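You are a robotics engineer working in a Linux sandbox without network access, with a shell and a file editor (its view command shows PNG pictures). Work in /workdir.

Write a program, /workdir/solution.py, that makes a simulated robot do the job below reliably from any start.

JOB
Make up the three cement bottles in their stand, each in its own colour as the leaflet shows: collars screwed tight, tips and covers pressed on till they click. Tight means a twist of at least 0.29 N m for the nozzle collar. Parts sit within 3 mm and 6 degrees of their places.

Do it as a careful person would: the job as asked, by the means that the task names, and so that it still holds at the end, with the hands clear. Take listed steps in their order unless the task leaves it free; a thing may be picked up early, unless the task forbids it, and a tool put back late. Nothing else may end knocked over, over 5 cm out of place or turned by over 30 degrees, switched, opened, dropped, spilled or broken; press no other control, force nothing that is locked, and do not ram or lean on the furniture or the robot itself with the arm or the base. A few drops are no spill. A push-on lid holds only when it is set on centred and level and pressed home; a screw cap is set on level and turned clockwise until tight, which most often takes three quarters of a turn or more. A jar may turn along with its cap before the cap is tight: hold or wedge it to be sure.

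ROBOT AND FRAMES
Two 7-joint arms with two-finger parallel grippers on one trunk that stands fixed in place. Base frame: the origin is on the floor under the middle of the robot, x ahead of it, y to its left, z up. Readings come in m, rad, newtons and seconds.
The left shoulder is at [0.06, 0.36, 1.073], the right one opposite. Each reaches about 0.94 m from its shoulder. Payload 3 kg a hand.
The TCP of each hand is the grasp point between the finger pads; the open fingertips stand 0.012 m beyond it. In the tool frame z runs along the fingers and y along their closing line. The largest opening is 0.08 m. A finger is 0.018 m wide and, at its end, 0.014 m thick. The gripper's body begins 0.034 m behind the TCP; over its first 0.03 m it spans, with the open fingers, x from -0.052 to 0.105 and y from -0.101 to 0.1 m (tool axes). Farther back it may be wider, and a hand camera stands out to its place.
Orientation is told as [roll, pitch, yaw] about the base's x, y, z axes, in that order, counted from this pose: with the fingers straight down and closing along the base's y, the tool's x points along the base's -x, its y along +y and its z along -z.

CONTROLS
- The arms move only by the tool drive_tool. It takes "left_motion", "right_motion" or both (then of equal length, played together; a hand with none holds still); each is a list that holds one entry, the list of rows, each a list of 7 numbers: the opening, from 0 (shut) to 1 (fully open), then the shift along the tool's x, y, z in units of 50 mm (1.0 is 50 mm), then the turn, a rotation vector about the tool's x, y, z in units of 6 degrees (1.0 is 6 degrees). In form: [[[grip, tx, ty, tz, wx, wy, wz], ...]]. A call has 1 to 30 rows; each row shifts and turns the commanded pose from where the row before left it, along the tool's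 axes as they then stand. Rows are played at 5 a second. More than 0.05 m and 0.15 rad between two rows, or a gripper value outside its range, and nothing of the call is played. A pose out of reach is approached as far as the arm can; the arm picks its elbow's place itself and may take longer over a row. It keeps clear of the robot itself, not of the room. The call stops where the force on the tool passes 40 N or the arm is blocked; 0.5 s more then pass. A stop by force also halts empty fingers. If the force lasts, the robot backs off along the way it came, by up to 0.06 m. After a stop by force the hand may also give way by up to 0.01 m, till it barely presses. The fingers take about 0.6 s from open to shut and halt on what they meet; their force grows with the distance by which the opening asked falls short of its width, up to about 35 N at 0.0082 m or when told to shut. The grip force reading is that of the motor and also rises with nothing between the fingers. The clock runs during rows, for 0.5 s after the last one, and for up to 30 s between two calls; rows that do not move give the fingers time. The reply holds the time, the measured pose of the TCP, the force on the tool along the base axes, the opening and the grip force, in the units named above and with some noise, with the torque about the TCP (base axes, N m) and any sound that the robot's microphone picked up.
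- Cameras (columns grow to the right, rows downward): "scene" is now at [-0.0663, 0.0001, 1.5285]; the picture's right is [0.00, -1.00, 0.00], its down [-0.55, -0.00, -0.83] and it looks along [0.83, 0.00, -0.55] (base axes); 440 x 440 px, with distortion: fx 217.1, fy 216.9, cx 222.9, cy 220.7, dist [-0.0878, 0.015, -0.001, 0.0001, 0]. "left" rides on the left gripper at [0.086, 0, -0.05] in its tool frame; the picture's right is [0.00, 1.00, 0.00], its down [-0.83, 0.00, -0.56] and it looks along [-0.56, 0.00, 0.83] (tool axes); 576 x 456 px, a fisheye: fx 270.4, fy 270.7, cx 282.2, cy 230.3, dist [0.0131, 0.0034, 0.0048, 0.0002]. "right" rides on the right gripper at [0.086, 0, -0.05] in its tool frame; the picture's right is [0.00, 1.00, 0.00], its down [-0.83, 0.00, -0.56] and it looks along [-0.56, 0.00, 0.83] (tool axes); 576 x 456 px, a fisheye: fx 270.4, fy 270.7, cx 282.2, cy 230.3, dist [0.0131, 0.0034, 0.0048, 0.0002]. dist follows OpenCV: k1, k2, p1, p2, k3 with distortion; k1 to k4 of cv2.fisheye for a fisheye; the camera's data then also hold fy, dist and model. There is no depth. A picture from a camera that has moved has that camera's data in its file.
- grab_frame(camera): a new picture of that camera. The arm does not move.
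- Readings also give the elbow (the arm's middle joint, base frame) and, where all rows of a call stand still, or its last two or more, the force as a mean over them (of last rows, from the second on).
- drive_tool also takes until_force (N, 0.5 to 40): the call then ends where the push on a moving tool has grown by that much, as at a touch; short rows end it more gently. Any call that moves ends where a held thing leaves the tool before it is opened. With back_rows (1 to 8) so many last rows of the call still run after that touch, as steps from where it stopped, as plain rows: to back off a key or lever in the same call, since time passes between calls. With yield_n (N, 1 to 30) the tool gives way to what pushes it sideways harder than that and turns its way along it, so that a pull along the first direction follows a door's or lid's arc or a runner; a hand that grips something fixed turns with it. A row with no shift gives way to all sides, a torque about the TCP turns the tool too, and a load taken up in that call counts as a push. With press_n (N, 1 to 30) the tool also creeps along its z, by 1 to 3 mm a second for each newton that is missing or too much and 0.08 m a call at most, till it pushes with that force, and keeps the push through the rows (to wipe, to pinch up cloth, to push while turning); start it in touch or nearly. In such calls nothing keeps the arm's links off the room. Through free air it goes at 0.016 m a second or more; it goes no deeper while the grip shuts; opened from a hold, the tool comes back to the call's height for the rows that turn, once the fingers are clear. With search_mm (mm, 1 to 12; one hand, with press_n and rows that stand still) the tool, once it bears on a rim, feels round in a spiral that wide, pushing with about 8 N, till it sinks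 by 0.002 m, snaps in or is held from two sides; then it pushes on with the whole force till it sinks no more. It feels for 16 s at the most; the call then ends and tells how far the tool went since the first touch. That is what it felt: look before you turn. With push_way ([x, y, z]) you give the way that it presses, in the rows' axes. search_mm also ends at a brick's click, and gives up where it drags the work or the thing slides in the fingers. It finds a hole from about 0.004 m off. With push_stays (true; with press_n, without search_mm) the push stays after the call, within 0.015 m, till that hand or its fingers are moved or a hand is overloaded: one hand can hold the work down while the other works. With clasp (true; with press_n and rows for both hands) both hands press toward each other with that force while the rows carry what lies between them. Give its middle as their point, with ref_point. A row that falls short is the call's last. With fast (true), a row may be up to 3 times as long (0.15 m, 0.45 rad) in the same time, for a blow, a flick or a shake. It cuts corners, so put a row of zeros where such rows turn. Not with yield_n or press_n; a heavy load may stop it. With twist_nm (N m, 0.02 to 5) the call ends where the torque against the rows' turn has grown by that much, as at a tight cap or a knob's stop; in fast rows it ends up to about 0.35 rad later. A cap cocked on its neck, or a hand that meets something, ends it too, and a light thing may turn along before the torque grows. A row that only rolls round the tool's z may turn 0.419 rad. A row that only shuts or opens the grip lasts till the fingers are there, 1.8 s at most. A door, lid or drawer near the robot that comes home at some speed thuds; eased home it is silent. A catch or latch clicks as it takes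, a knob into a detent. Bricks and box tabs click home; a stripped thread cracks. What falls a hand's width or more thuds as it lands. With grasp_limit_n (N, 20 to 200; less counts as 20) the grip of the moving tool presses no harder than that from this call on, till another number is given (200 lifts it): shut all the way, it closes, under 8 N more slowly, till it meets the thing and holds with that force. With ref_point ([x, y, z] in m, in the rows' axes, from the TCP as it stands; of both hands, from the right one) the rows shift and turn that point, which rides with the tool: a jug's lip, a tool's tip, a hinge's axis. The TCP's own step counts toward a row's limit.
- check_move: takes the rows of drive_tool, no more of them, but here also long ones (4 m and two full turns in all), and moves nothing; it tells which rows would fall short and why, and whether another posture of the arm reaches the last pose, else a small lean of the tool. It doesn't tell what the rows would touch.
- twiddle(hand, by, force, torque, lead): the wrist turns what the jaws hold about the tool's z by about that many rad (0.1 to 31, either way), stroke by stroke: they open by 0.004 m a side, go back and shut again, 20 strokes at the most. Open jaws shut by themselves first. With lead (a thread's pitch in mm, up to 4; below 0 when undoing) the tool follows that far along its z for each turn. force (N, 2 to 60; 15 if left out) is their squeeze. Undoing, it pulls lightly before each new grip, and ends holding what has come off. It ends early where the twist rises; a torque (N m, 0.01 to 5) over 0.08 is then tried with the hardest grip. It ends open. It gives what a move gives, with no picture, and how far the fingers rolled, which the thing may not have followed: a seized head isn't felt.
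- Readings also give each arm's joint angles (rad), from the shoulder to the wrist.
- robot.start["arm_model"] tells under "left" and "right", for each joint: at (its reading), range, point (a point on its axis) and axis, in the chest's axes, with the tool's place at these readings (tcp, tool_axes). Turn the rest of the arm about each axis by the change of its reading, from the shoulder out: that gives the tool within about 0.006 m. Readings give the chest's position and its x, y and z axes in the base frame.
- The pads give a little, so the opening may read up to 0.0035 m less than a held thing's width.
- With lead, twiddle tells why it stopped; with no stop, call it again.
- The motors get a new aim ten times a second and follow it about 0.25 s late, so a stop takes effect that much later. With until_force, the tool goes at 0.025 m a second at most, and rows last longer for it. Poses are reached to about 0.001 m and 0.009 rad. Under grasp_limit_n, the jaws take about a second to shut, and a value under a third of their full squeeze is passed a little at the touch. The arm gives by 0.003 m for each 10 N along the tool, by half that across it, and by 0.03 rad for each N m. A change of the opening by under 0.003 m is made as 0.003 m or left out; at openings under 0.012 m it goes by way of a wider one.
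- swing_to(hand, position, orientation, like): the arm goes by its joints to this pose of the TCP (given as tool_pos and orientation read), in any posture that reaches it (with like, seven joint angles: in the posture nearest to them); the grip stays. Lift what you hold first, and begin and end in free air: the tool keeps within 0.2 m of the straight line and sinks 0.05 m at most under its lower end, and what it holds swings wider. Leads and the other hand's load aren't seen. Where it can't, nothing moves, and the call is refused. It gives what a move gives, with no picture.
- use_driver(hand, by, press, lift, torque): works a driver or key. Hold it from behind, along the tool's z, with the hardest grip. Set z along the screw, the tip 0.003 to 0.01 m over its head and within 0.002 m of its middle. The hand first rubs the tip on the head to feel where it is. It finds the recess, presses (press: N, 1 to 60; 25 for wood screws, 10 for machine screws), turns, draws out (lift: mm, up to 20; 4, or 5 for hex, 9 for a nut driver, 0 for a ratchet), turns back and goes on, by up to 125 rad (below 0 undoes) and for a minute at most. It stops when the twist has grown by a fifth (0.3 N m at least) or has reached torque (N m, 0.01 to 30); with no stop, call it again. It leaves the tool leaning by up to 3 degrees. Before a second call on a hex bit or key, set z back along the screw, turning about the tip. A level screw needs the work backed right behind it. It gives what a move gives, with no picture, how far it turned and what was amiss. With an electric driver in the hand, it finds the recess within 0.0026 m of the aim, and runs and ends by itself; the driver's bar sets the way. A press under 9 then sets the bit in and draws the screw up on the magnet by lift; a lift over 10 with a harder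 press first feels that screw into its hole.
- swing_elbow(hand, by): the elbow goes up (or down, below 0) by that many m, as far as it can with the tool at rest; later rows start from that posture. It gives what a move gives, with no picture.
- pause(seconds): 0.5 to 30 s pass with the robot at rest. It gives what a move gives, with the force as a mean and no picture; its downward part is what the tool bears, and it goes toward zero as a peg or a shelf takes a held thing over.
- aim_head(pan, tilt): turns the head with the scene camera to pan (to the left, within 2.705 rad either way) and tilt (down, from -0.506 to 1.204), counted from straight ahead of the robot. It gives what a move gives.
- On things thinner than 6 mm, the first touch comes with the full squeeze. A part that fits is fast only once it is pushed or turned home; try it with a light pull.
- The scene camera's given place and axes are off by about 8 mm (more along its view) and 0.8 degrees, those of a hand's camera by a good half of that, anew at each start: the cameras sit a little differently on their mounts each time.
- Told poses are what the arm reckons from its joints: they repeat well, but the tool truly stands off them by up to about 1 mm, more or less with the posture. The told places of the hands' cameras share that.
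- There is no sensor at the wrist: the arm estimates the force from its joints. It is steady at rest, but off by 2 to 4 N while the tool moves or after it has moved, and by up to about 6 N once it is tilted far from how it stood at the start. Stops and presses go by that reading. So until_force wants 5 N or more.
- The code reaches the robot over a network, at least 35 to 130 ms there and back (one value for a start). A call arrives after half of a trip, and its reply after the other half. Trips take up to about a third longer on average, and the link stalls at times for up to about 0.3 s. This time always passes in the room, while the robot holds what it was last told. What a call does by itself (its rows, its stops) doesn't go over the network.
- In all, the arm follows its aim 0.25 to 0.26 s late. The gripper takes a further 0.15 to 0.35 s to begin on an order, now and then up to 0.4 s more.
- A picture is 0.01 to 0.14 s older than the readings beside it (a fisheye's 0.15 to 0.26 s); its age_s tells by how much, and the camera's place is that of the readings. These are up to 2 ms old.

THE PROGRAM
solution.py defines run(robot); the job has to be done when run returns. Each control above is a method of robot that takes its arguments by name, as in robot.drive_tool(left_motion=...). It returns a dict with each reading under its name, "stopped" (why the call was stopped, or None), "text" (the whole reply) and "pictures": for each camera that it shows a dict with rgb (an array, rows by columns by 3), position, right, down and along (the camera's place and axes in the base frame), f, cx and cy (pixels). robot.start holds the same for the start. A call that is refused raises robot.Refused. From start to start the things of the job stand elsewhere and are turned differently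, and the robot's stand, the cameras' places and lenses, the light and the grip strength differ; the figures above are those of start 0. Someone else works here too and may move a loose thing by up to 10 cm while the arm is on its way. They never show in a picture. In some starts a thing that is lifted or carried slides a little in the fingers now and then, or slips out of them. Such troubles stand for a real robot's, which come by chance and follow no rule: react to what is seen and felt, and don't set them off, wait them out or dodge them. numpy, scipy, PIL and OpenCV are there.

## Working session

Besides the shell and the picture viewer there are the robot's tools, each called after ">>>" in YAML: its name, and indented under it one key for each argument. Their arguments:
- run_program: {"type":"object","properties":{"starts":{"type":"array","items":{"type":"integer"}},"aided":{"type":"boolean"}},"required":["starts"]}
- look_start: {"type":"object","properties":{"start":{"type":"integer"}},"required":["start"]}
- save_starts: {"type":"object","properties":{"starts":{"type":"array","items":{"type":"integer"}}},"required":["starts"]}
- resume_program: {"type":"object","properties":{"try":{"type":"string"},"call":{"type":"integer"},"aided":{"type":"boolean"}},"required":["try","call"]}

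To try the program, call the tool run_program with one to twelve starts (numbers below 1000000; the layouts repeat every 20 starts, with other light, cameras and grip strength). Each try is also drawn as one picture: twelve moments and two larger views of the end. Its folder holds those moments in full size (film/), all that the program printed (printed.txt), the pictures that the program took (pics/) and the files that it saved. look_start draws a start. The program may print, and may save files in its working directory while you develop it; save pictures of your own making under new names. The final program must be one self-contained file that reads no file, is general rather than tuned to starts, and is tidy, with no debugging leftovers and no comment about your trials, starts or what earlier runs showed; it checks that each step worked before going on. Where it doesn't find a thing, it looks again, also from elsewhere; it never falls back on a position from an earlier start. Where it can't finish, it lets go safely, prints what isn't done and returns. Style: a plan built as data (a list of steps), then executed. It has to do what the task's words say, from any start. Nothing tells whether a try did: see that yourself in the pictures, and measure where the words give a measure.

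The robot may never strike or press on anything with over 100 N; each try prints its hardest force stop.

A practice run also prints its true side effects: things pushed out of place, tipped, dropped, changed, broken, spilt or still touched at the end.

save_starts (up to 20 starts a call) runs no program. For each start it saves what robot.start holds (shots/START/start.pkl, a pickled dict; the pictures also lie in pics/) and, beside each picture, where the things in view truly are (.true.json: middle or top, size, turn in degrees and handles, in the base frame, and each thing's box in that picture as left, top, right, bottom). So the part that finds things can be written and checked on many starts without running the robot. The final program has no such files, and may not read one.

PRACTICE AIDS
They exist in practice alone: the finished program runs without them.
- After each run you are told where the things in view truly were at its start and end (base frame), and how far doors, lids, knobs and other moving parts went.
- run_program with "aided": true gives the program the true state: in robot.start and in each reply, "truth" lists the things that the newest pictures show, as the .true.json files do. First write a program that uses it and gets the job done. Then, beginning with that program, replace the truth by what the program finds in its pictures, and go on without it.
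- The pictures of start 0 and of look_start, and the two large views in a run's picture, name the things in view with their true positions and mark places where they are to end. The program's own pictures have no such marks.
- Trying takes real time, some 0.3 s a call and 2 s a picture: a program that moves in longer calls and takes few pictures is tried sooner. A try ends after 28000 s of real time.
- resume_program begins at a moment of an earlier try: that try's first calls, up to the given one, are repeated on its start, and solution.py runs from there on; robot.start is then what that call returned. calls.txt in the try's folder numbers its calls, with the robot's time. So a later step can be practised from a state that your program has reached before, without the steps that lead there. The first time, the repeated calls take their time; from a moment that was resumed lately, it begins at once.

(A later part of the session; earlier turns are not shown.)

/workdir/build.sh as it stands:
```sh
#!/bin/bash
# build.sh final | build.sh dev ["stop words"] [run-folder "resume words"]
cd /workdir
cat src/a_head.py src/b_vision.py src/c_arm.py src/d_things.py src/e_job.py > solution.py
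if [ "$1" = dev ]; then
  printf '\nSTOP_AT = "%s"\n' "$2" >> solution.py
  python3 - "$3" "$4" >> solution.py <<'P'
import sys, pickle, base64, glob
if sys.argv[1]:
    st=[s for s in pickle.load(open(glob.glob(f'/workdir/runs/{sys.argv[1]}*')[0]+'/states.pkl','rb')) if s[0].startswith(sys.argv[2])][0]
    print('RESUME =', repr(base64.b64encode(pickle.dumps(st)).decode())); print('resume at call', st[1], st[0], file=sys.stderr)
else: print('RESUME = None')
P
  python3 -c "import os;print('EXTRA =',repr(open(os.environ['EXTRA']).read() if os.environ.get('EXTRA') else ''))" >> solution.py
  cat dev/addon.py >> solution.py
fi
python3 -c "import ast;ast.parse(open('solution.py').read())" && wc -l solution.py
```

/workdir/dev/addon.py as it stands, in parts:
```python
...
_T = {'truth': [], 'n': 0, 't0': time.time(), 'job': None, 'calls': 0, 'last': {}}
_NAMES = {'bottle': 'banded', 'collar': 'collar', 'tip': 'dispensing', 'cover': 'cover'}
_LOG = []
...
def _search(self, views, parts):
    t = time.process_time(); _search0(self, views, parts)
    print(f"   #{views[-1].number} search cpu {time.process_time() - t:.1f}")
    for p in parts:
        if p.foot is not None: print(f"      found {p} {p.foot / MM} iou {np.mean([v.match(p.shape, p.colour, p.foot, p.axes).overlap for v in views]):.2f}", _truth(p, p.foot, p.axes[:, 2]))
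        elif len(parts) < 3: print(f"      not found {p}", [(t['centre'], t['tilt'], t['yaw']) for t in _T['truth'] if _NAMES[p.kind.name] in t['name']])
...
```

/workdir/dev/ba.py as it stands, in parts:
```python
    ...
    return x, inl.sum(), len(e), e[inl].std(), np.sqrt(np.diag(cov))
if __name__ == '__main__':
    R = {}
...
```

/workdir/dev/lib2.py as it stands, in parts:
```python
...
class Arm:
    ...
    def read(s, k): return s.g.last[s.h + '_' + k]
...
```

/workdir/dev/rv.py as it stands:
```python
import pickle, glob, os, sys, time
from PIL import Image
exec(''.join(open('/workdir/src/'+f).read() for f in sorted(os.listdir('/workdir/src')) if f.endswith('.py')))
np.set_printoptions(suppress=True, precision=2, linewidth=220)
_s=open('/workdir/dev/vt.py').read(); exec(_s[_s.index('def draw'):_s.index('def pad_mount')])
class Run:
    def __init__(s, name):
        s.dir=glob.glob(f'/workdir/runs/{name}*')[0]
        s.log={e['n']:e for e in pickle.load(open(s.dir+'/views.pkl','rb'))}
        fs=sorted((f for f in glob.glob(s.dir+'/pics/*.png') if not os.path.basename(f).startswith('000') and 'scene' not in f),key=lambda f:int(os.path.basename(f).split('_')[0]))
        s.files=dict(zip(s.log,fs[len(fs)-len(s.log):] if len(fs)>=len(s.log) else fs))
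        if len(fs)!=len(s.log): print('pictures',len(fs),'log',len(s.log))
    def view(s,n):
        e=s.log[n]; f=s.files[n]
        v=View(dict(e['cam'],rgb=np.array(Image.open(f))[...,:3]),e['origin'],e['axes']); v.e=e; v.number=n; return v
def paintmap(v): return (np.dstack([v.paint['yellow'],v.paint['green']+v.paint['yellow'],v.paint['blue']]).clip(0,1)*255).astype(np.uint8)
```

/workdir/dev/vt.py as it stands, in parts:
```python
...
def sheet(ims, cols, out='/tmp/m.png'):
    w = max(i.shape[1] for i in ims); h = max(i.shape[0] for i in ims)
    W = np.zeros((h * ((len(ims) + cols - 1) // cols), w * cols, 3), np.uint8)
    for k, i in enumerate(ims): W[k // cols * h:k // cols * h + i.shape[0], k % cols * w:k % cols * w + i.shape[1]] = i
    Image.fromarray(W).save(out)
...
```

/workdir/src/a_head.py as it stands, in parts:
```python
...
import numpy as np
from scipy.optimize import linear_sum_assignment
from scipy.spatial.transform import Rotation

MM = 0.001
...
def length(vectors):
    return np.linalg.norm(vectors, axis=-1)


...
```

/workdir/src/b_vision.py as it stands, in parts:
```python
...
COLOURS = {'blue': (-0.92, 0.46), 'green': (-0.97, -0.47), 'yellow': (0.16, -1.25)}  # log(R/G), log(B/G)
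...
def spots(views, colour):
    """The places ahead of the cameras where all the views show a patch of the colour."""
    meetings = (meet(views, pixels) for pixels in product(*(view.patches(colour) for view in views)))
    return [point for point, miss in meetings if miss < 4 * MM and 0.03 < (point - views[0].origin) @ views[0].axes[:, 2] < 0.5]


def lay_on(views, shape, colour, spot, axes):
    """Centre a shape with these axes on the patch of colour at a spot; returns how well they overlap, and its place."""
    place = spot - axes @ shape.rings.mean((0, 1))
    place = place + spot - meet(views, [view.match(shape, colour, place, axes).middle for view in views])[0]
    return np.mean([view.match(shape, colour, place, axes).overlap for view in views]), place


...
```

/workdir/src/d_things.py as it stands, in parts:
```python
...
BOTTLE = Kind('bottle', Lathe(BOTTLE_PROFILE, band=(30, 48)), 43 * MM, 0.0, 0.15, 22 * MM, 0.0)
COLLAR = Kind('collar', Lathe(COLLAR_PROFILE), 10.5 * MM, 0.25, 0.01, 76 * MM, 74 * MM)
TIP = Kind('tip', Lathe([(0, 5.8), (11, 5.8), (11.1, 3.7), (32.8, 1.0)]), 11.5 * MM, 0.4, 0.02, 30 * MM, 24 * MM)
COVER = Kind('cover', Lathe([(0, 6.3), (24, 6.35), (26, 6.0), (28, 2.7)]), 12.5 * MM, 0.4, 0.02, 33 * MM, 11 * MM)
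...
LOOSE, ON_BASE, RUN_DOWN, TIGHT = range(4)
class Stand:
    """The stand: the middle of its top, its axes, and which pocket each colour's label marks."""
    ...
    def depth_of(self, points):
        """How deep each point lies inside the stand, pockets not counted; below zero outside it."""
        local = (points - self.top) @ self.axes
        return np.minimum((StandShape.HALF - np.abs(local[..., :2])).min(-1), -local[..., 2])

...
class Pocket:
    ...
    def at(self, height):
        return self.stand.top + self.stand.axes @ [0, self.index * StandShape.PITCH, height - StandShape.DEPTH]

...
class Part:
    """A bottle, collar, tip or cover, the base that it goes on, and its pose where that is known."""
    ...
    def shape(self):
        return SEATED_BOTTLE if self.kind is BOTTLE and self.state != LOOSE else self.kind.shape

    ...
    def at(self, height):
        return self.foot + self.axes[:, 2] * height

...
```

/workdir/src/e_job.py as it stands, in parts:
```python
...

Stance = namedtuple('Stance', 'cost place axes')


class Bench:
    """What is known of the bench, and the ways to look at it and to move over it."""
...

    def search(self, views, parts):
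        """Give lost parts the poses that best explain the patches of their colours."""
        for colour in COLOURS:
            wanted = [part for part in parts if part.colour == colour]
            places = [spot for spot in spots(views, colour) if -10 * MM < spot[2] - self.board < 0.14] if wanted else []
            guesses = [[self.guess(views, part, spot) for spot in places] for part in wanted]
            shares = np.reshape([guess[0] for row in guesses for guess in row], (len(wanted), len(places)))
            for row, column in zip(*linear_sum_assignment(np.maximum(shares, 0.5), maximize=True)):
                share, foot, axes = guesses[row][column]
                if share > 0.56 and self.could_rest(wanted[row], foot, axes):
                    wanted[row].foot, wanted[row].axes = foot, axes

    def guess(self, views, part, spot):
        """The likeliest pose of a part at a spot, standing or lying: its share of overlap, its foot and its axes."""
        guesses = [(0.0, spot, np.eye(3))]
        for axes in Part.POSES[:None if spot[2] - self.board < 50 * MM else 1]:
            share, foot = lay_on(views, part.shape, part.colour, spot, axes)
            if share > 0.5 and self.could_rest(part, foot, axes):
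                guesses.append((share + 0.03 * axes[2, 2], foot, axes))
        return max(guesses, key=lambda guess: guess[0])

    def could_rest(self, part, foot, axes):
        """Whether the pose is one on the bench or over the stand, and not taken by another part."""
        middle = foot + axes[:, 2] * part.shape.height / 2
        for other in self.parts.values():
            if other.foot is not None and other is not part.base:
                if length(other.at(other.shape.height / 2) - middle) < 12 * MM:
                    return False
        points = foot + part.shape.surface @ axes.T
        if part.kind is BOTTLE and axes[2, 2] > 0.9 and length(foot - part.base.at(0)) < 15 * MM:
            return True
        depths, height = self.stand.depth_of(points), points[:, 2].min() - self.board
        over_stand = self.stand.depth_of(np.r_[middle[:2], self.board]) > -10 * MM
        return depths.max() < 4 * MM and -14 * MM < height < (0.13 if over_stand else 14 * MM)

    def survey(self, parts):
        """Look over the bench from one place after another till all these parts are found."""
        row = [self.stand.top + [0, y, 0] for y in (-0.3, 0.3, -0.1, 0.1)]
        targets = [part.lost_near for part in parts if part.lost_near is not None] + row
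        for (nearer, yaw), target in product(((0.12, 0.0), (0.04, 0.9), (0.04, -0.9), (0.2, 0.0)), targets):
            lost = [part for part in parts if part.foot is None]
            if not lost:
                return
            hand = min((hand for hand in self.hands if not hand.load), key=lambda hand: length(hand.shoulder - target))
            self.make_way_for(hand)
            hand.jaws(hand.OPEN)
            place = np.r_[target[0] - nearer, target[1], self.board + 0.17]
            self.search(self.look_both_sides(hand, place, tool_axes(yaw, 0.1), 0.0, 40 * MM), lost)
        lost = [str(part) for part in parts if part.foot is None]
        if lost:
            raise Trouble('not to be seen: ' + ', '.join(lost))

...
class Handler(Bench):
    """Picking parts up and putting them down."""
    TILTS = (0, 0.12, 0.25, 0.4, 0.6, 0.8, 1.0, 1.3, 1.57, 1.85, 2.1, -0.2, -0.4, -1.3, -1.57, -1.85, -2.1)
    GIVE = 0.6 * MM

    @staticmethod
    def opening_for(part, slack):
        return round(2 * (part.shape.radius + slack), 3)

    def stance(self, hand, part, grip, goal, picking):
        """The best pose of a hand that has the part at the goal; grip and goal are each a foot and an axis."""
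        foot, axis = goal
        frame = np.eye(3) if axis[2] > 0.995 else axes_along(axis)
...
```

```bash
cd /workdir; for s in 0 1 2 3 4 5 6 7; do echo "--- $s"; grep "twist " runs/029_start$s/printed.txt | awk '{ if ($2=="-2"||$2=="-1") printf "\n"; else { for(i=1;i<=NF;i++) if($i=="L") printf "%s/%s ", $(i+1), $(i+3) } }' ; grep "took a twist" runs/029_start$s/printed.txt; done; ls runs/029_start0
```

```text
--- 0
0.22/-0.35 0.12/-0.37 0.18/-0.39 0.20/-0.39 0.26/-0.53 0.25/-0.59 
0.27/-0.52 0.20/-0.35 0.45/-0.44 0.37/-0.51 0.43/-0.60 0.28/-0.55 
0.42/-0.84 
The blue collar took a twist of about 0.51 N m.
--- 1
0.14/-0.11 0.12/-0.14 0.23/-0.20 0.29/-0.29 0.38/-0.30 0.32/-0.28 
0.15/-0.24 0.21/-0.28 0.39/-0.39 0.63/-0.58 
0.31/-0.22 0.26/-0.22 0.48/-0.37 0.69/-0.56 
The green collar took a twist of about 0.52 N m.
--- 2
0.01/-0.63 0.13/-0.69 0.32/-0.76 0.34/-0.84 0.37/-0.91 0.46/-0.94 
0.16/-0.65 0.30/-0.91 0.43/-1.01 0.36/-0.94 0.11/-0.71 0.35/-0.75 
0.40/-0.81 0.39/-0.73 0.36/-0.70 0.24/-0.60 0.14/-0.64 0.36/-0.81 
The yellow collar took a twist of about 0.51 N m.
--- 3
0.28/-0.04 0.36/-0.05 0.40/-0.12 0.44/-0.17 0.50/-0.21 0.55/-0.26 
0.66/-0.19 0.54/-0.20 0.52/-0.17 0.53/-0.19 0.41/-0.14 0.32/-0.08 
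0.58/-0.28 
The yellow collar took a twist of about 0.55 N m.
--- 4
0.34/0.02 0.40/-0.03 0.46/-0.10 0.64/-0.13 0.47/-0.08 0.53/-0.15 
0.56/-0.19 0.51/-0.23 0.60/-0.27 0.68/-0.25 0.62/-0.25 0.49/-0.20 
0.42/-0.39 0.50/-0.38 0.53/-0.34 0.58/-0.33 0.72/-0.50 
The yellow collar took a twist of about 0.52 N m.
--- 5
0.12/-0.80 0.23/-0.86 0.27/-0.89 0.26/-0.88 0.38/-0.96 0.40/-1.01 
0.36/-0.95 0.42/-0.99 0.38/-0.99 0.36/-0.94 0.24/-0.76 0.40/-0.85 
0.21/-0.75 0.52/-0.89 0.55/-0.91 0.56/-0.90 0.58/-0.97 0.67/-1.02 
The yellow collar took a twist of about 0.49 N m.
--- 6
0.36/-0.17 0.43/-0.28 0.33/-0.31 0.30/-0.30 0.51/-0.62 0.55/-0.51 
0.25/-0.46 0.38/-0.41 0.72/-0.49 0.68/-0.66 
0.57/-0.57 0.45/-0.48 0.64/-0.44 0.69/-0.52 
The blue collar took a twist of about 0.56 N m.
--- 7
0.39/-0.31 0.41/-0.36 0.44/-0.44 0.54/-0.53 0.73/-0.58 0.65/-0.57 
0.36/-0.61 0.48/-0.77 0.47/-0.73 0.67/-0.72 0.67/-0.76 0.55/-0.56 
0.47/-0.33 0.39/-0.37 0.32/-0.37 0.31/-0.37 0.34/-0.32 0.51/-0.51 
The yellow collar took a twist of about 0.49 N m.
calls.txt
film
film.png
pics
printed.txt
solution.py
states.pkl
views.pkl
```

```bash
cd /workdir; cat > /tmp/a.py <<'E'
exec(open('/workdir/dev/rv.py').read())
r=Run('029_start6')
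ns=sorted(r.log); print(ns[:20])
ims=[]
for n in ns[4:12]:
    v=r.view(n); ims.append(v.rgb.astype(np.uint8))
sheet(ims,3)
E
python3 /tmp/a.py
```

```text
[3, 6, 9, 12, 18, 21, 27, 30, 36, 39, 45, 48, 54, 57, 63, 66, 72, 75, 81, 84]
```

View /tmp/m.png

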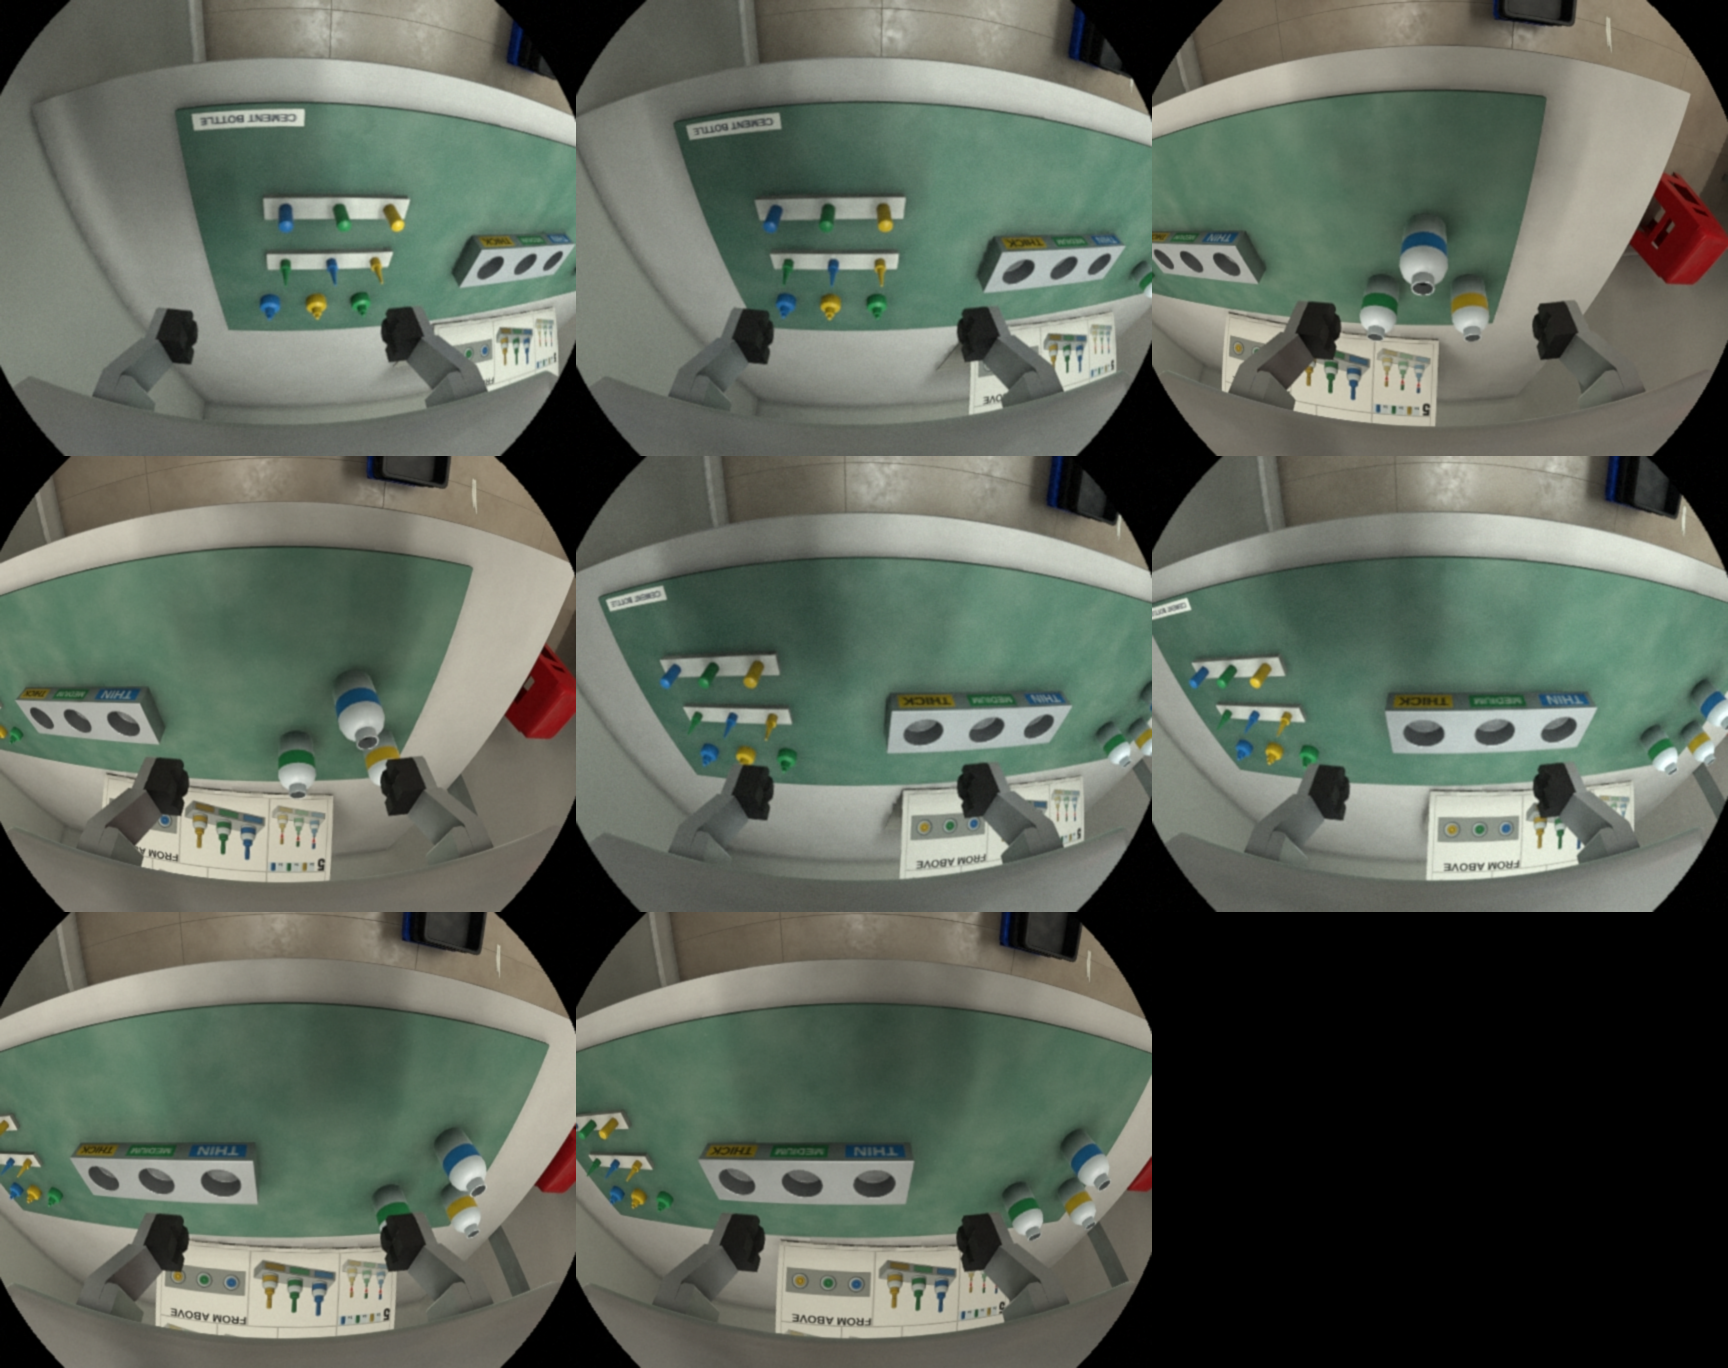

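```bash
cd /workdir; cat > /tmp/a.py <<'E'
exec(open('/workdir/dev/rv.py').read())
r=Run('029_start6')
b=Bench.__new__(Bench); b.parts={}
b.stand=Stand(np.array([753.2,55.6,751.2])*MM,0.005); b.stand.pockets=dict(blue=1,green=0,yellow=-1)
for colour in COLOURS:
    base = Pocket(b.stand, colour)
    for kind in (BOTTLE, COLLAR, TIP, COVER):
        base = b.parts[kind.name, colour] = Part(kind, colour, base)
views=[r.view(18),r.view(21)]
print(b.board)
for colour in COLOURS:
    for s in spots(views,colour):
        print(colour,s/MM)
        for k in ('collar','tip','cover'):
            p=b.parts[k,colour]
            sh,foot=lay_on(views,p.shape,colour,s,np.eye(3))
            print('     ',k,round(sh,2),foot/MM,b.could_rest(p,foot,np.eye(3)), b.guess(views,p,s)[0])
sheet([paintmap(v) for v in views],2)
E
python3 /tmp/a.py
```

```text
0.7232000000000001
blue [ 681.3  -284.58  752.27]
      collar 0.4 [ 681.42 -284.6   745.12] False 0.0
      tip 0.64 [ 681.48 -284.62  741.64] False 0.0
      cover 0.8 [ 681.24 -284.56  738.79] False 0.0
blue [ 750.28 -234.44  749.  ]
      collar 0.29 [ 750.32 -234.45  741.1 ] False 0.0
      tip 0.74 [ 750.37 -234.4   737.72] False 0.0
      cover 0.52 [ 750.14 -234.42  735.77] True 0.5455690908432007
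blue [ 830.27 -303.93  738.15]
      collar 0.92 [ 830.82 -304.08  729.3 ] True 0.9467190194129944
      tip 0.4 [ 829.47 -303.66  727.35] True 0.0
      cover 0.54 [ 830.7  -304.07  724.79] True 0.5739424514770508
green [ 680.84 -234.78  752.5 ]
      collar 0.41 [ 680.85 -234.76  745.46] False 0.0
      tip 0.65 [ 680.86 -234.75  742.06] False 0.0
      cover 0.81 [ 680.88 -234.74  738.83] False 0.0
green [ 751.25 -284.38  748.91]
      collar 0.33 [ 751.   -284.31  741.25] False 0.0
      tip 0.81 [ 751.45 -284.44  737.68] False 0.0
      cover 0.59 [ 750.81 -284.25  736.05] True 0.6213164615631104
green [ 830.66 -183.98  737.97]
      collar 0.9 [ 830.82 -183.78  729.31] True 0.92691561460495
      tip 0.39 [ 830.55 -184.05  726.66] True 0.0
      cover 0.53 [ 830.88 -183.9   724.85] True 0.5558405804634095
yellow [ 681.06 -184.41  751.58]
      collar 0.38 [ 681.45 -184.31  743.87] False 0.0
      tip 0.64 [ 681.42 -184.3   740.73] False 0.0
      cover 0.76 [ 680.77 -184.45  738.44] False 0.0
yellow [722.91 -19.47 740.58]
      collar 0.38 [723.36 -18.99 731.65] False 0.0
      tip 0.27 [723.24 -18.9  728.81] False 0.0
      cover 0.3 [722.69 -19.62 727.57] False 0.0
yellow [ 600.43 -200.92  878.02]
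      collar 0.07 [ 600.63 -200.88  869.33] False 0.0
      tip 0.14 [ 600.25 -200.89  866.22] False 0.0
      cover 0.12 [ 599.95 -201.    864.28] False 0.0
yellow [ 750.77 -184.56  746.69]
      collar 0.26 [ 750.9  -184.55  738.68] False 0.0
      tip 0.67 [ 750.77 -184.52  735.75] True 0.703576831817627
      cover 0.48 [ 750.84 -184.49  733.39] True 0.0
yellow [ 829.72 -244.12  738.22]
      collar 0.91 [ 830.14 -244.11  729.35] True 0.940422682762146
      tip 0.43 [ 829.17 -244.13  727.5 ] True 0.0
      cover 0.58 [ 829.92 -244.07  724.74] True 0.6087157416343689
```

View /tmp/m.png

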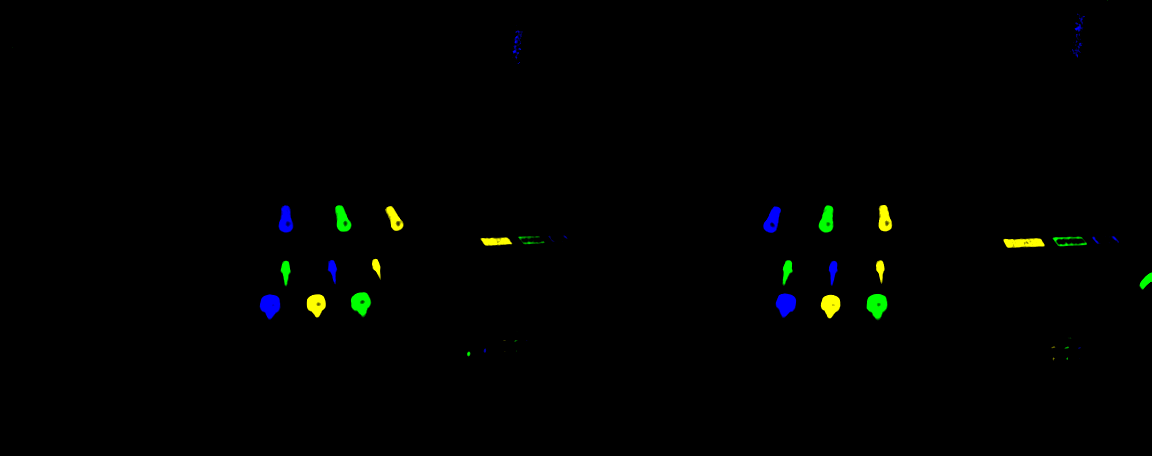

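```bash
cd /workdir; python3 - <<'E'
import re
p='src/e_job.py'; s=open(p).read()
a=s.index('    def search(self, views, parts):'); b=s.index('    def survey(self, parts):')
s=s[:a]+'''    def search(self, views, parts):
        """Tell which part each patch of colour looks most like, and give lost parts the pose of their best patch."""
        for colour in {part.colour for part in parts}:
            rivals = [part for part in self.parts.values() if part.colour == colour and part.state == LOOSE]
            places = [spot for spot in spots(views, colour) if -10 * MM < spot[2] - self.board < 0.14]
            guesses = [max((self.guess(views, part, spot) for part in rivals), key=lambda guess: guess.share) for spot in places]
            for share, part, foot, axes in sorted(guesses, key=lambda guess: -guess.share):
                if share > 0.56 and part in parts and part.foot is None and self.could_rest(part, foot, axes):
                    part.foot, part.axes = foot, axes

    def guess(self, views, part, spot):
        """The likeliest pose of a part at a spot, standing or lying."""
        guesses = [Guess(0.0, part, spot, np.eye(3))]
        for axes in Part.POSES[:None if spot[2] - self.board < 50 * MM else 1]:
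            share, foot = lay_on(views, part.shape, part.colour, spot, axes)
            if share > 0.5 and self.could_rest(part, foot, axes):
                guesses.append(Guess(share + 0.03 * axes[2, 2], part, foot, axes))
        return max(guesses, key=lambda guess: guess.share)

    def could_rest(self, part, foot, axes):
        """Whether the pose is one on the bench or over the stand, and not taken by a part that is built in."""
        middle = foot + axes[:, 2] * part.shape.height / 2
        for other in self.parts.values():
            if other.state != LOOSE and other is not part.base and length(other.at(other.shape.height / 2) - middle) < 12 * MM:
                return False
        points = foot + part.shape.surface @ axes.T
        if part.kind is BOTTLE and axes[2, 2] > 0.9 and length(foot - part.base.at(0)) < 15 * MM:
            return True
        depths, height = self.stand.depth_of(points), points[:, 2].min() - self.board
        over_stand = self.stand.depth_of(np.r_[middle[:2], self.board]) > -10 * MM
        return depths.max() < 4 * MM and -14 * MM < height < (0.13 if over_stand else 22 * MM)

'''+s[b:]
s=s.replace("Stance = namedtuple('Stance', 'cost place axes')\n","Stance = namedtuple('Stance', 'cost place axes')\nGuess = namedtuple('Guess', 'share part foot axes')\n")
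s=s.replace("    GIVE = 0.6 * MM\n","")
open(p,'w').write(s)
p='src/a_head.py'; s=open(p).read()
s=s.replace("from scipy.optimize import linear_sum_assignment\n","")
open(p,'w').write(s)
E
cat > dev/search_all.py <<'E'
exec(open('/workdir/dev/rv.py').read())
NAMES = {'bottle': 'banded', 'collar': 'collar', 'tip': 'dispensing', 'cover': 'cover'}
def bench(top=(755,55,756)):
    b=Bench.__new__(Bench); b.parts={}
    b.stand=Stand(np.array(top)*MM,0.0); b.stand.pockets=dict(blue=1,green=0,yellow=-1)
    for colour in COLOURS:
        base = Pocket(b.stand, colour)
        for kind in (BOTTLE, COLLAR, TIP, COVER):
            base = b.parts[kind.name, colour] = Part(kind, colour, base)
    return b
if __name__=='__main__':
  for name in sys.argv[1:]:
    r=Run(name); ns=sorted(r.log)
    for z in (750,760):
        b=bench((755,55,z)); t=time.time()
        pr=[l for l in open(r.dir+'/printed.txt') if 'search cpu' in l][:2]
        for l in pr:
            n=int(l.split()[0][1:]); i=ns.index(n); views=[r.view(ns[i-1]),r.view(n)]
            b.search(views,[p for p in b.parts.values() if p.foot is None])
        tr=[t for i in ns[:12] for t in r.log[i]['truth']]
        out=[]
        for p in b.parts.values():
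            if p.foot is None: out.append(f'{p} LOST'); continue
            e=min(length(np.array(t['centre'])-p.at(p.shape.height/2)) for t in tr if NAMES[p.kind.name] in t['name'])
            if e>7*MM or p.lean>0.1: out.append(f'{p} err {e/MM:.0f} lean {p.lean:.1f}')
        print(name,z,out,round(time.time()-t,1))
E
for s in 0 1 2 3 4 5 6 7; do python3 dev/search_all.py 029_start$s & done; wait; nproc
```

```text
029_start0 750 [] 19.3
029_start0 760 [] 17.3
029_start2 750 [] 18.0
029_start2 760 [] 20.6
029_start7 750 [] 19.4
029_start7 760 [] 19.6
029_start3 750 [] 19.5
029_start3 760 [] 19.6
029_start6 750 [] 21.0
029_start6 760 [] 19.2
029_start5 750 [] 22.4
029_start5 760 [] 18.8
029_start4 750 [] 24.0
029_start4 760 [] 17.4
029_start1 750 [] 26.9
029_start1 760 [] 15.6
2
```

```bash
cd /workdir; ./build.sh dev ""
```

```text
1328 solution.py
```

>>> run_program:
  starts: [8,9,10,11,12,13,14,15,16,17,18,19]
  aided: true

```text
start 8: the program ran to its end; ended at 1310 s after 1131 calls; force stops 0; side effects: none; picture: runs/030_start8/film.png
truly, at the start (base frame, m): blue-banded bottle middle [0.72, 0.385, 0.766], turned -90.0 degrees; green-banded bottle middle [0.81, 0.33, 0.766], turned -90.0 degrees; yellow-banded bottle middle [0.81, 0.435, 0.766], turned -90.0 degrees; nozzle collar middle [0.83, -0.305, 0.743], turned -90.0 degrees; dispensing tip middle [0.75, -0.235, 0.752], turned -90.0 degrees; tip cover middle [0.68, -0.285, 0.75], turned -90.0 degrees; nozzle collar middle [0.83, -0.185, 0.743], turned -90.0 degrees; dispensing tip middle [0.75, -0.285, 0.752], turned -90.0 degrees; tip cover middle [0.68, -0.235, 0.75], turned -90.0 degrees; nozzle collar middle [0.83, -0.245, 0.743], turned -90.0 degrees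; dispensing tip middle [0.75, -0.185, 0.752], turned -90.0 degrees; tip cover middle [0.68, -0.185, 0.75], turned -90.0 degrees; bottle stand middle [0.755, 0.055, 0.742], turned -90.0 degrees; cement bottle board middle [0.75, 0.055, 0.73], turned -90.0 degrees
truly, at the end (base frame, m): blue-banded bottle middle [0.757, 0.13, 0.772], turned -101.0 degrees; green-banded bottle middle [0.757, 0.054, 0.772], turned 175.0 degrees; yellow-banded bottle middle [0.757, -0.021, 0.772], turned -121.0 degrees; nozzle collar middle [0.757, 0.13, 0.815], turned -147.0 degrees; dispensing tip middle [0.757, 0.13, 0.84], turned -150.0 degrees; tip cover middle [0.757, 0.13, 0.849], turned -105.0 degrees; nozzle collar middle [0.757, 0.054, 0.815], turned -40.0 degrees; dispensing tip middle [0.757, 0.054, 0.84], turned -106.0 degrees; tip cover middle [0.757, 0.054, 0.849], turned -105.0 degrees; nozzle collar middle [0.757, -0.021, 0.815], turned -76.0 degrees; dispensing tip middle [0.757, -0.02, 0.84], turned -150.0 degrees; tip cover middle [0.757, -0.02, 0.849], turned -76.0 degrees; bottle stand middle [0.757, 0.054, 0.742], turned -90.0 degrees
 [-2.5 -0.8 16.8] [('green', [0.757, 0.054, 0.772], 0), ('nozzl', [0.756, 0.054, 0.815], 0), ('dispe', [0.756, 0.054, 0.84], 0), ('tip c', [0.756, 0.054, 0.848], 0)]
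   #1071 green cover ok [757.5  53.  836.3] moved 2.2 m 0.81 sh 0.93 err [ 0.7 -0.9  1.3] tilt 0.9/1 yaw -105.0
== #1071 t=1244 real 2335 cpu 82: press the yellow cover on
   grasp yellow cover right cost 0.01 yaw 15 lean 23 cam -0.39 goal 0 cpu 1.3
   #1079 yellow cover ok [ 680.2 -186.2  737.1] moved 1.2 m 0.93 sh 0.90 err [ 0.3 -1.1  1.1] tilt 0.5/0 yaw -90.0
   grasp yellow cover right cost 0.00 yaw 15 lean 23 cam -0.39 goal 0 cpu 1.2
   #1097 load False d [-0.7  0.1  0.7] rot [-0.3  0.   0.1] m 0.39 sh 0.84 w 12.1 | prior err [ 0.3 -0.8  1. ] tilt 0.5/0 yaw -90.0 | fit err [ 1.2 -0.6  0.7] tilt 0.6/0 yaw -90.0
   #1104 yellow tip ok [757.8 -21.4 824.9] moved 0.3 m 0.85 sh 0.94 err [ 0.9 -1.3  0.3] tilt 0.3/1 yaw -150.0
   #1104 load False d [-0.7  0.   0.6] rot [-0.   0.2  0. ] m 0.41 sh 0.85 w 12.1 | prior err [ 0.5 -1.1  0.6] tilt 0.3/0 yaw -76.0 | fit err [ 1.3 -0.7  0.4] tilt 0.3/0 yaw -76.0
   #1113 load False d [-0.6  0.   0.5] rot [-0.5 -0.   0.2] m 0.41 sh 0.85 w 12.1 | prior err [ 0.1 -1.2  0.7] tilt 0.1/0 yaw -75.0 | fit err [ 0.8 -0.9  0.5] tilt 0.4/0 yaw -75.0
      push 7 at [-0.6 -0.  -3.4] F [-1.8 -0.2  4.7] [('yello', [0.757, -0.021, 0.772], 0), ('nozzl', [0.757, -0.021, 0.815], 0), ('dispe', [0.757, -0.021, 0.84], 1), ('tip c', [0.757, -0.02, 0.85], 1)]
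      push 10 at [-0.8 -0.1 -3.7] F [-1.6  0.1  8.9] [('yello', [0.757, -0.021, 0.772], 0), ('nozzl', [0.757, -0.021, 0.815], 0), ('dispe', [0.757, -0.021, 0.84], 0), ('tip c', [0.757, -0.02, 0.85], 1)]
      push 12 at [-0.8 -0.1 -3.9] F [-1.6  0.1 11.5] [('yello', [0.757, -0.021, 0.772], 0), ('nozzl', [0.757, -0.021, 0.815], 0), ('dispe', [0.757, -0.021, 0.84], 0), ('tip c', [0.757, -0.02, 0.85], 1)]
   #1118 drive_tool  ['heard: snap']
      push 14 at [-0.7 -0.  -4.9] F [-2.9 -1.1 14. ] [('yello', [0.757, -0.02, 0.772], 0), ('nozzl', [0.757, -0.02, 0.815], 0), ('dispe', [0.757, -0.02, 0.84], 0), ('tip c', [0.757, -0.02, 0.848], 1)]
      push 16 at [-0.9  0.2 -5. ] F [-2.4 -1.3 16. ] [('yello', [0.757, -0.02, 0.772], 0), ('nozzl', [0.757, -0.02, 0.815], 0), ('dispe', [0.757, -0.02, 0.84], 1), ('tip c', [0.757, -0.02, 0.848], 1)]
   #1129 yellow cover ok [757.9 -21.3 835.7] moved 2.1 m 0.84 sh 0.93 err [ 1.1 -1.1  0.7] tilt 1.1/0 yaw -76.0
== #1129 t=1304 real 2455 cpu 88: clear the hands
All three bottles are made up.

start 9: the program ran to its end; ended at 1419 s after 1132 calls; force stops 0; side effects: none; picture: runs/030_start9/film.png
truly, at the start (base frame, m): blue-banded bottle middle [0.72, 0.385, 0.766], turned -90.0 degrees; green-banded bottle middle [0.81, 0.33, 0.766], turned -90.0 degrees; yellow-banded bottle middle [0.81, 0.435, 0.766], turned -90.0 degrees; nozzle collar middle [0.83, -0.305, 0.743], turned -90.0 degrees; dispensing tip middle [0.75, -0.235, 0.752], turned -90.0 degrees; tip cover middle [0.68, -0.285, 0.75], turned -90.0 degrees; nozzle collar middle [0.83, -0.185, 0.743], turned -90.0 degrees; dispensing tip middle [0.75, -0.285, 0.752], turned -90.0 degrees; tip cover middle [0.68, -0.235, 0.75], turned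 -90.0 degrees; nozzle collar middle [0.83, -0.245, 0.743], turned -90.0 degrees; dispensing tip middle [0.75, -0.185, 0.752], turned -90.0 degrees; tip cover middle [0.68, -0.185, 0.75], turned -90.0 degrees; bottle stand middle [0.755, 0.055, 0.742], turned -90.0 degrees; cement bottle board middle [0.75, 0.055, 0.73], turned -90.0 degrees
truly, at the end (base frame, m): blue-banded bottle middle [0.758, 0.131, 0.772], turned -103.0 degrees; green-banded bottle middle [0.757, 0.054, 0.772], turned -80.0 degrees; yellow-banded bottle middle [0.757, -0.02, 0.772], turned -126.0 degrees; nozzle collar middle [0.758, 0.131, 0.815], turned 171.0 degrees; dispensing tip middle [0.758, 0.131, 0.84], turned -151.0 degrees; tip cover middle [0.758, 0.131, 0.849], turned -98.0 degrees; nozzle collar middle [0.757, 0.054, 0.815], turned -21.0 degrees; dispensing tip middle [0.757, 0.054, 0.84], turned -105.0 degrees; tip cover middle [0.757, 0.054, 0.849], turned -106.0 degrees; nozzle collar middle [0.757, -0.02, 0.815], turned -78.0 degrees; dispensing tip middle [0.74, -0.208, 0.74], turned 14.0 degrees; tip cover middle [0.68, -0.185, 0.75], turned -90.0 degrees; bottle stand middle [0.757, 0.055, 0.742], turned -90.0 degrees
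m 0.85 sh 0.91 err [-0.4 -0.3 -0.4] tilt 1.0/0 yaw -98.0
== #1075 t=1348 real 2445 cpu 81: press the green cover on
   grasp green cover right cost 0.07 yaw 45 lean 23 cam -0.39 goal 0 cpu 0.9
   #1083 green cover ok [ 679.8 -235.3  735.8] moved 1.8 m 0.91 sh 0.93 err [-0.1 -0.3 -0.2] tilt 0.3/0 yaw -90.0
   grasp green cover right cost 0.06 yaw 45 lean 23 cam -0.39 goal 0 cpu 0.7
   #1099 load False d [-1.   0.   0.3] rot [ 0.2  0.1 -0.1] m 0.45 sh 0.82 w 12.6 | prior err [-0.7  0.  -0.3] tilt 0.2/0 yaw -90.0 | fit err [ 0.   0.9 -0.1] tilt 0.4/0 yaw -90.0
   #1106 green tip ok [756.8  54.2 823.8] moved 0.3 m 0.86 sh 0.97 err [-0.3  0.4 -0.8] tilt 0.6/1 yaw -105.0
   #1106 load False d [-0.6  0.1 -0.1] rot [-0.2  0.3  0.1] m 0.56 sh 0.85 w 12.6 | prior err [-0.3 -0.1 -0.4] tilt 0.5/1 yaw -105.0 | fit err [ 0.2  0.2 -0.1] tilt 0.4/1 yaw -105.0
   #1113 load False d [-0.6  0.3  0. ] rot [-0.5  0.5  0.2] m 0.56 sh 0.88 w 12.6 | prior err [-0.1 -0.3 -0.5] tilt 0.5/0 yaw -105.0 | fit err [ 0.4  0.1 -0.3] tilt 0.5/0 yaw -105.0
      push 7 at [-0.9  0.  -4.1] F [ 0.2 -1.4  7.4] [('green', [0.757, 0.054, 0.772], 0), ('nozzl', [0.757, 0.054, 0.815], 0), ('dispe', [0.756, 0.054, 0.84], 1), ('tip c', [0.756, 0.055, 0.85], 1)]
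      push 10 at [-1.  -0.3 -4.3] F [ 0.9  0.1 10. ] [('green', [0.757, 0.054, 0.772], 0), ('nozzl', [0.756, 0.054, 0.815], 0), ('dispe', [0.756, 0.054, 0.84], 0), ('tip c', [0.756, 0.055, 0.85], 1)]
      push 12 at [-0.9 -0.3 -4.6] F [ 0.5  0.4 14.7] [('green', [0.757, 0.054, 0.772], 0), ('nozzl', [0.757, 0.054, 0.815], 0), ('dispe', [0.757, 0.054, 0.84], 0), ('tip c', [0.756, 0.054, 0.85], 1)]
      push 14 at [-1.1 -0.1 -4.5] F [ 0.1 -0.4 17.3] [('green', [0.757, 0.054, 0.772], 0), ('nozzl', [0.757, 0.054, 0.815], 0), ('dispe', [0.756, 0.054, 0.84], 1), ('tip c', [0.756, 0.055, 0.849], 1)]
   #1119 drive_tool  ['heard: snap']
      push 17 at [-0.8  0.  -5.9] F [ 0.8 -3.  17. ] [('green', [0.757, 0.054, 0.772], 0), ('nozzl', [0.757, 0.055, 0.815], 0), ('dispe', [0.757, 0.055, 0.84], 1), ('tip c', [0.756, 0.055, 0.848], 1)]
      push 19 at [-0.8 -0.2 -6. ] F [ 0.4 -2.7 19.5] [('green', [0.757, 0.054, 0.772], 0), ('nozzl', [0.757, 0.054, 0.815], 0), ('dispe', [0.757, 0.054, 0.84], 1), ('tip c', [0.757, 0.054, 0.848], 1)]
   #1130 green cover ok [756.7  54.2 834.6] moved 2.0 m 0.86 sh 0.95 err [-0.1  0.4 -0.4] tilt 1.1/0 yaw -106.0
== #1130 t=1412 real 2565 cpu 85: clear the hands
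Not done: press the yellow tip on; press the yellow cover on

start 10: the program ran to its end; ended at 1499 s after 1240 calls; force stops 0; side effects: none; picture: runs/030_start10/film.png
truly, at the start (base frame, m): blue-banded bottle middle [0.72, 0.385, 0.766], turned -90.0 degrees; green-banded bottle middle [0.81, 0.33, 0.766], turned -90.0 degrees; yellow-banded bottle middle [0.81, 0.435, 0.766], turned -90.0 degrees; nozzle collar middle [0.83, -0.305, 0.743], turned -90.0 degrees; dispensing tip middle [0.75, -0.235, 0.752], turned -90.0 degrees; tip cover middle [0.68, -0.285, 0.75], turned -90.0 degrees; nozzle collar middle [0.83, -0.185, 0.743], turned -90.0 degrees; dispensing tip middle [0.75, -0.285, 0.752], turned -90.0 degrees; tip cover middle [0.68, -0.235, 0.75], turned -90.0 degrees; nozzle collar middle [0.83, -0.245, 0.743], turned -90.0 degrees; dispensing tip middle [0.75, -0.185, 0.752], turned -90.0 degrees; tip cover middle [0.68, -0.185, 0.75], turned -90.0 degrees; bottle stand middle [0.755, 0.055, 0.742], turned -90.0 degrees; cement bottle board middle [0.75, 0.055, 0.73], turned -90.0 degrees
truly, at the end (base frame, m): blue-banded bottle middle [0.757, 0.131, 0.772], turned -96.0 degrees; green-banded bottle middle [0.757, 0.056, 0.772], turned -77.0 degrees; yellow-banded bottle middle [0.757, -0.02, 0.772], turned -129.0 degrees; nozzle collar middle [0.757, 0.131, 0.815], turned -143.0 degrees; dispensing tip middle [0.757, 0.131, 0.841], turned -151.0 degrees; tip cover middle [0.757, 0.131, 0.849], turned -105.0 degrees; nozzle collar middle [0.757, 0.056, 0.815], turned -29.0 degrees; dispensing tip middle [0.757, 0.056, 0.841], turned -105.0 degrees; tip cover middle [0.757, 0.056, 0.849], turned -105.0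 degrees; nozzle collar middle [0.757, -0.02, 0.815], turned -69.0 degrees; dispensing tip middle [0.757, -0.02, 0.84], turned -150.0 degrees; tip cover middle [0.757, -0.02, 0.849], turned -92.0 degrees; bottle stand middle [0.757, 0.055, 0.742], turned -90.0 degrees
.3
   #1177 yellow cover ok [ 680.  -185.3  735.6] moved 1.8 m 0.95 sh 0.89 err [ 0.4 -0.2 -0.4] tilt 1.6/0 yaw -90.0
   grasp yellow cover right cost 0.00 yaw 15 lean 23 cam -0.39 goal 0 cpu 1.2
   #1194 load True d [-3.1 -0.3  2.7] rot [ 0.   0.3 -0. ] m 0.51 sh 0.92 w 12.1 | prior err [ 0.3 -0.1 -0. ] tilt 1.6/0 yaw -91.0 | fit err [ 4.2  0.7 -1.3] tilt 1.9/0 yaw -91.0
   #1201 yellow tip ok [758.1 -20.5 822.9] moved 1.0 m 0.84 sh 0.92 err [ 1.4 -0.4 -1.7] tilt 1.2/1 yaw -150.0
   #1201 load False d [-0.4 -0.2  0.2] rot [ 0.3 -0.1 -0.1] m 0.44 sh 0.95 w 12.1 | prior err [ 4.   0.5 -1.3] tilt 0.2/2 yaw -91.0 | fit err [ 4.5  0.6 -1.4] tilt 0.2/2 yaw -91.0
   #1207 load False d [-0.5 -0.1  0.3] rot [ 0.  0. -0.] m 0.49 sh 0.96 w 12.1 | prior err [ 4.5  0.5 -1.2] tilt 0.3/2 yaw -92.0 | fit err [ 5.1  0.6 -1.3] tilt 0.3/2 yaw -92.0
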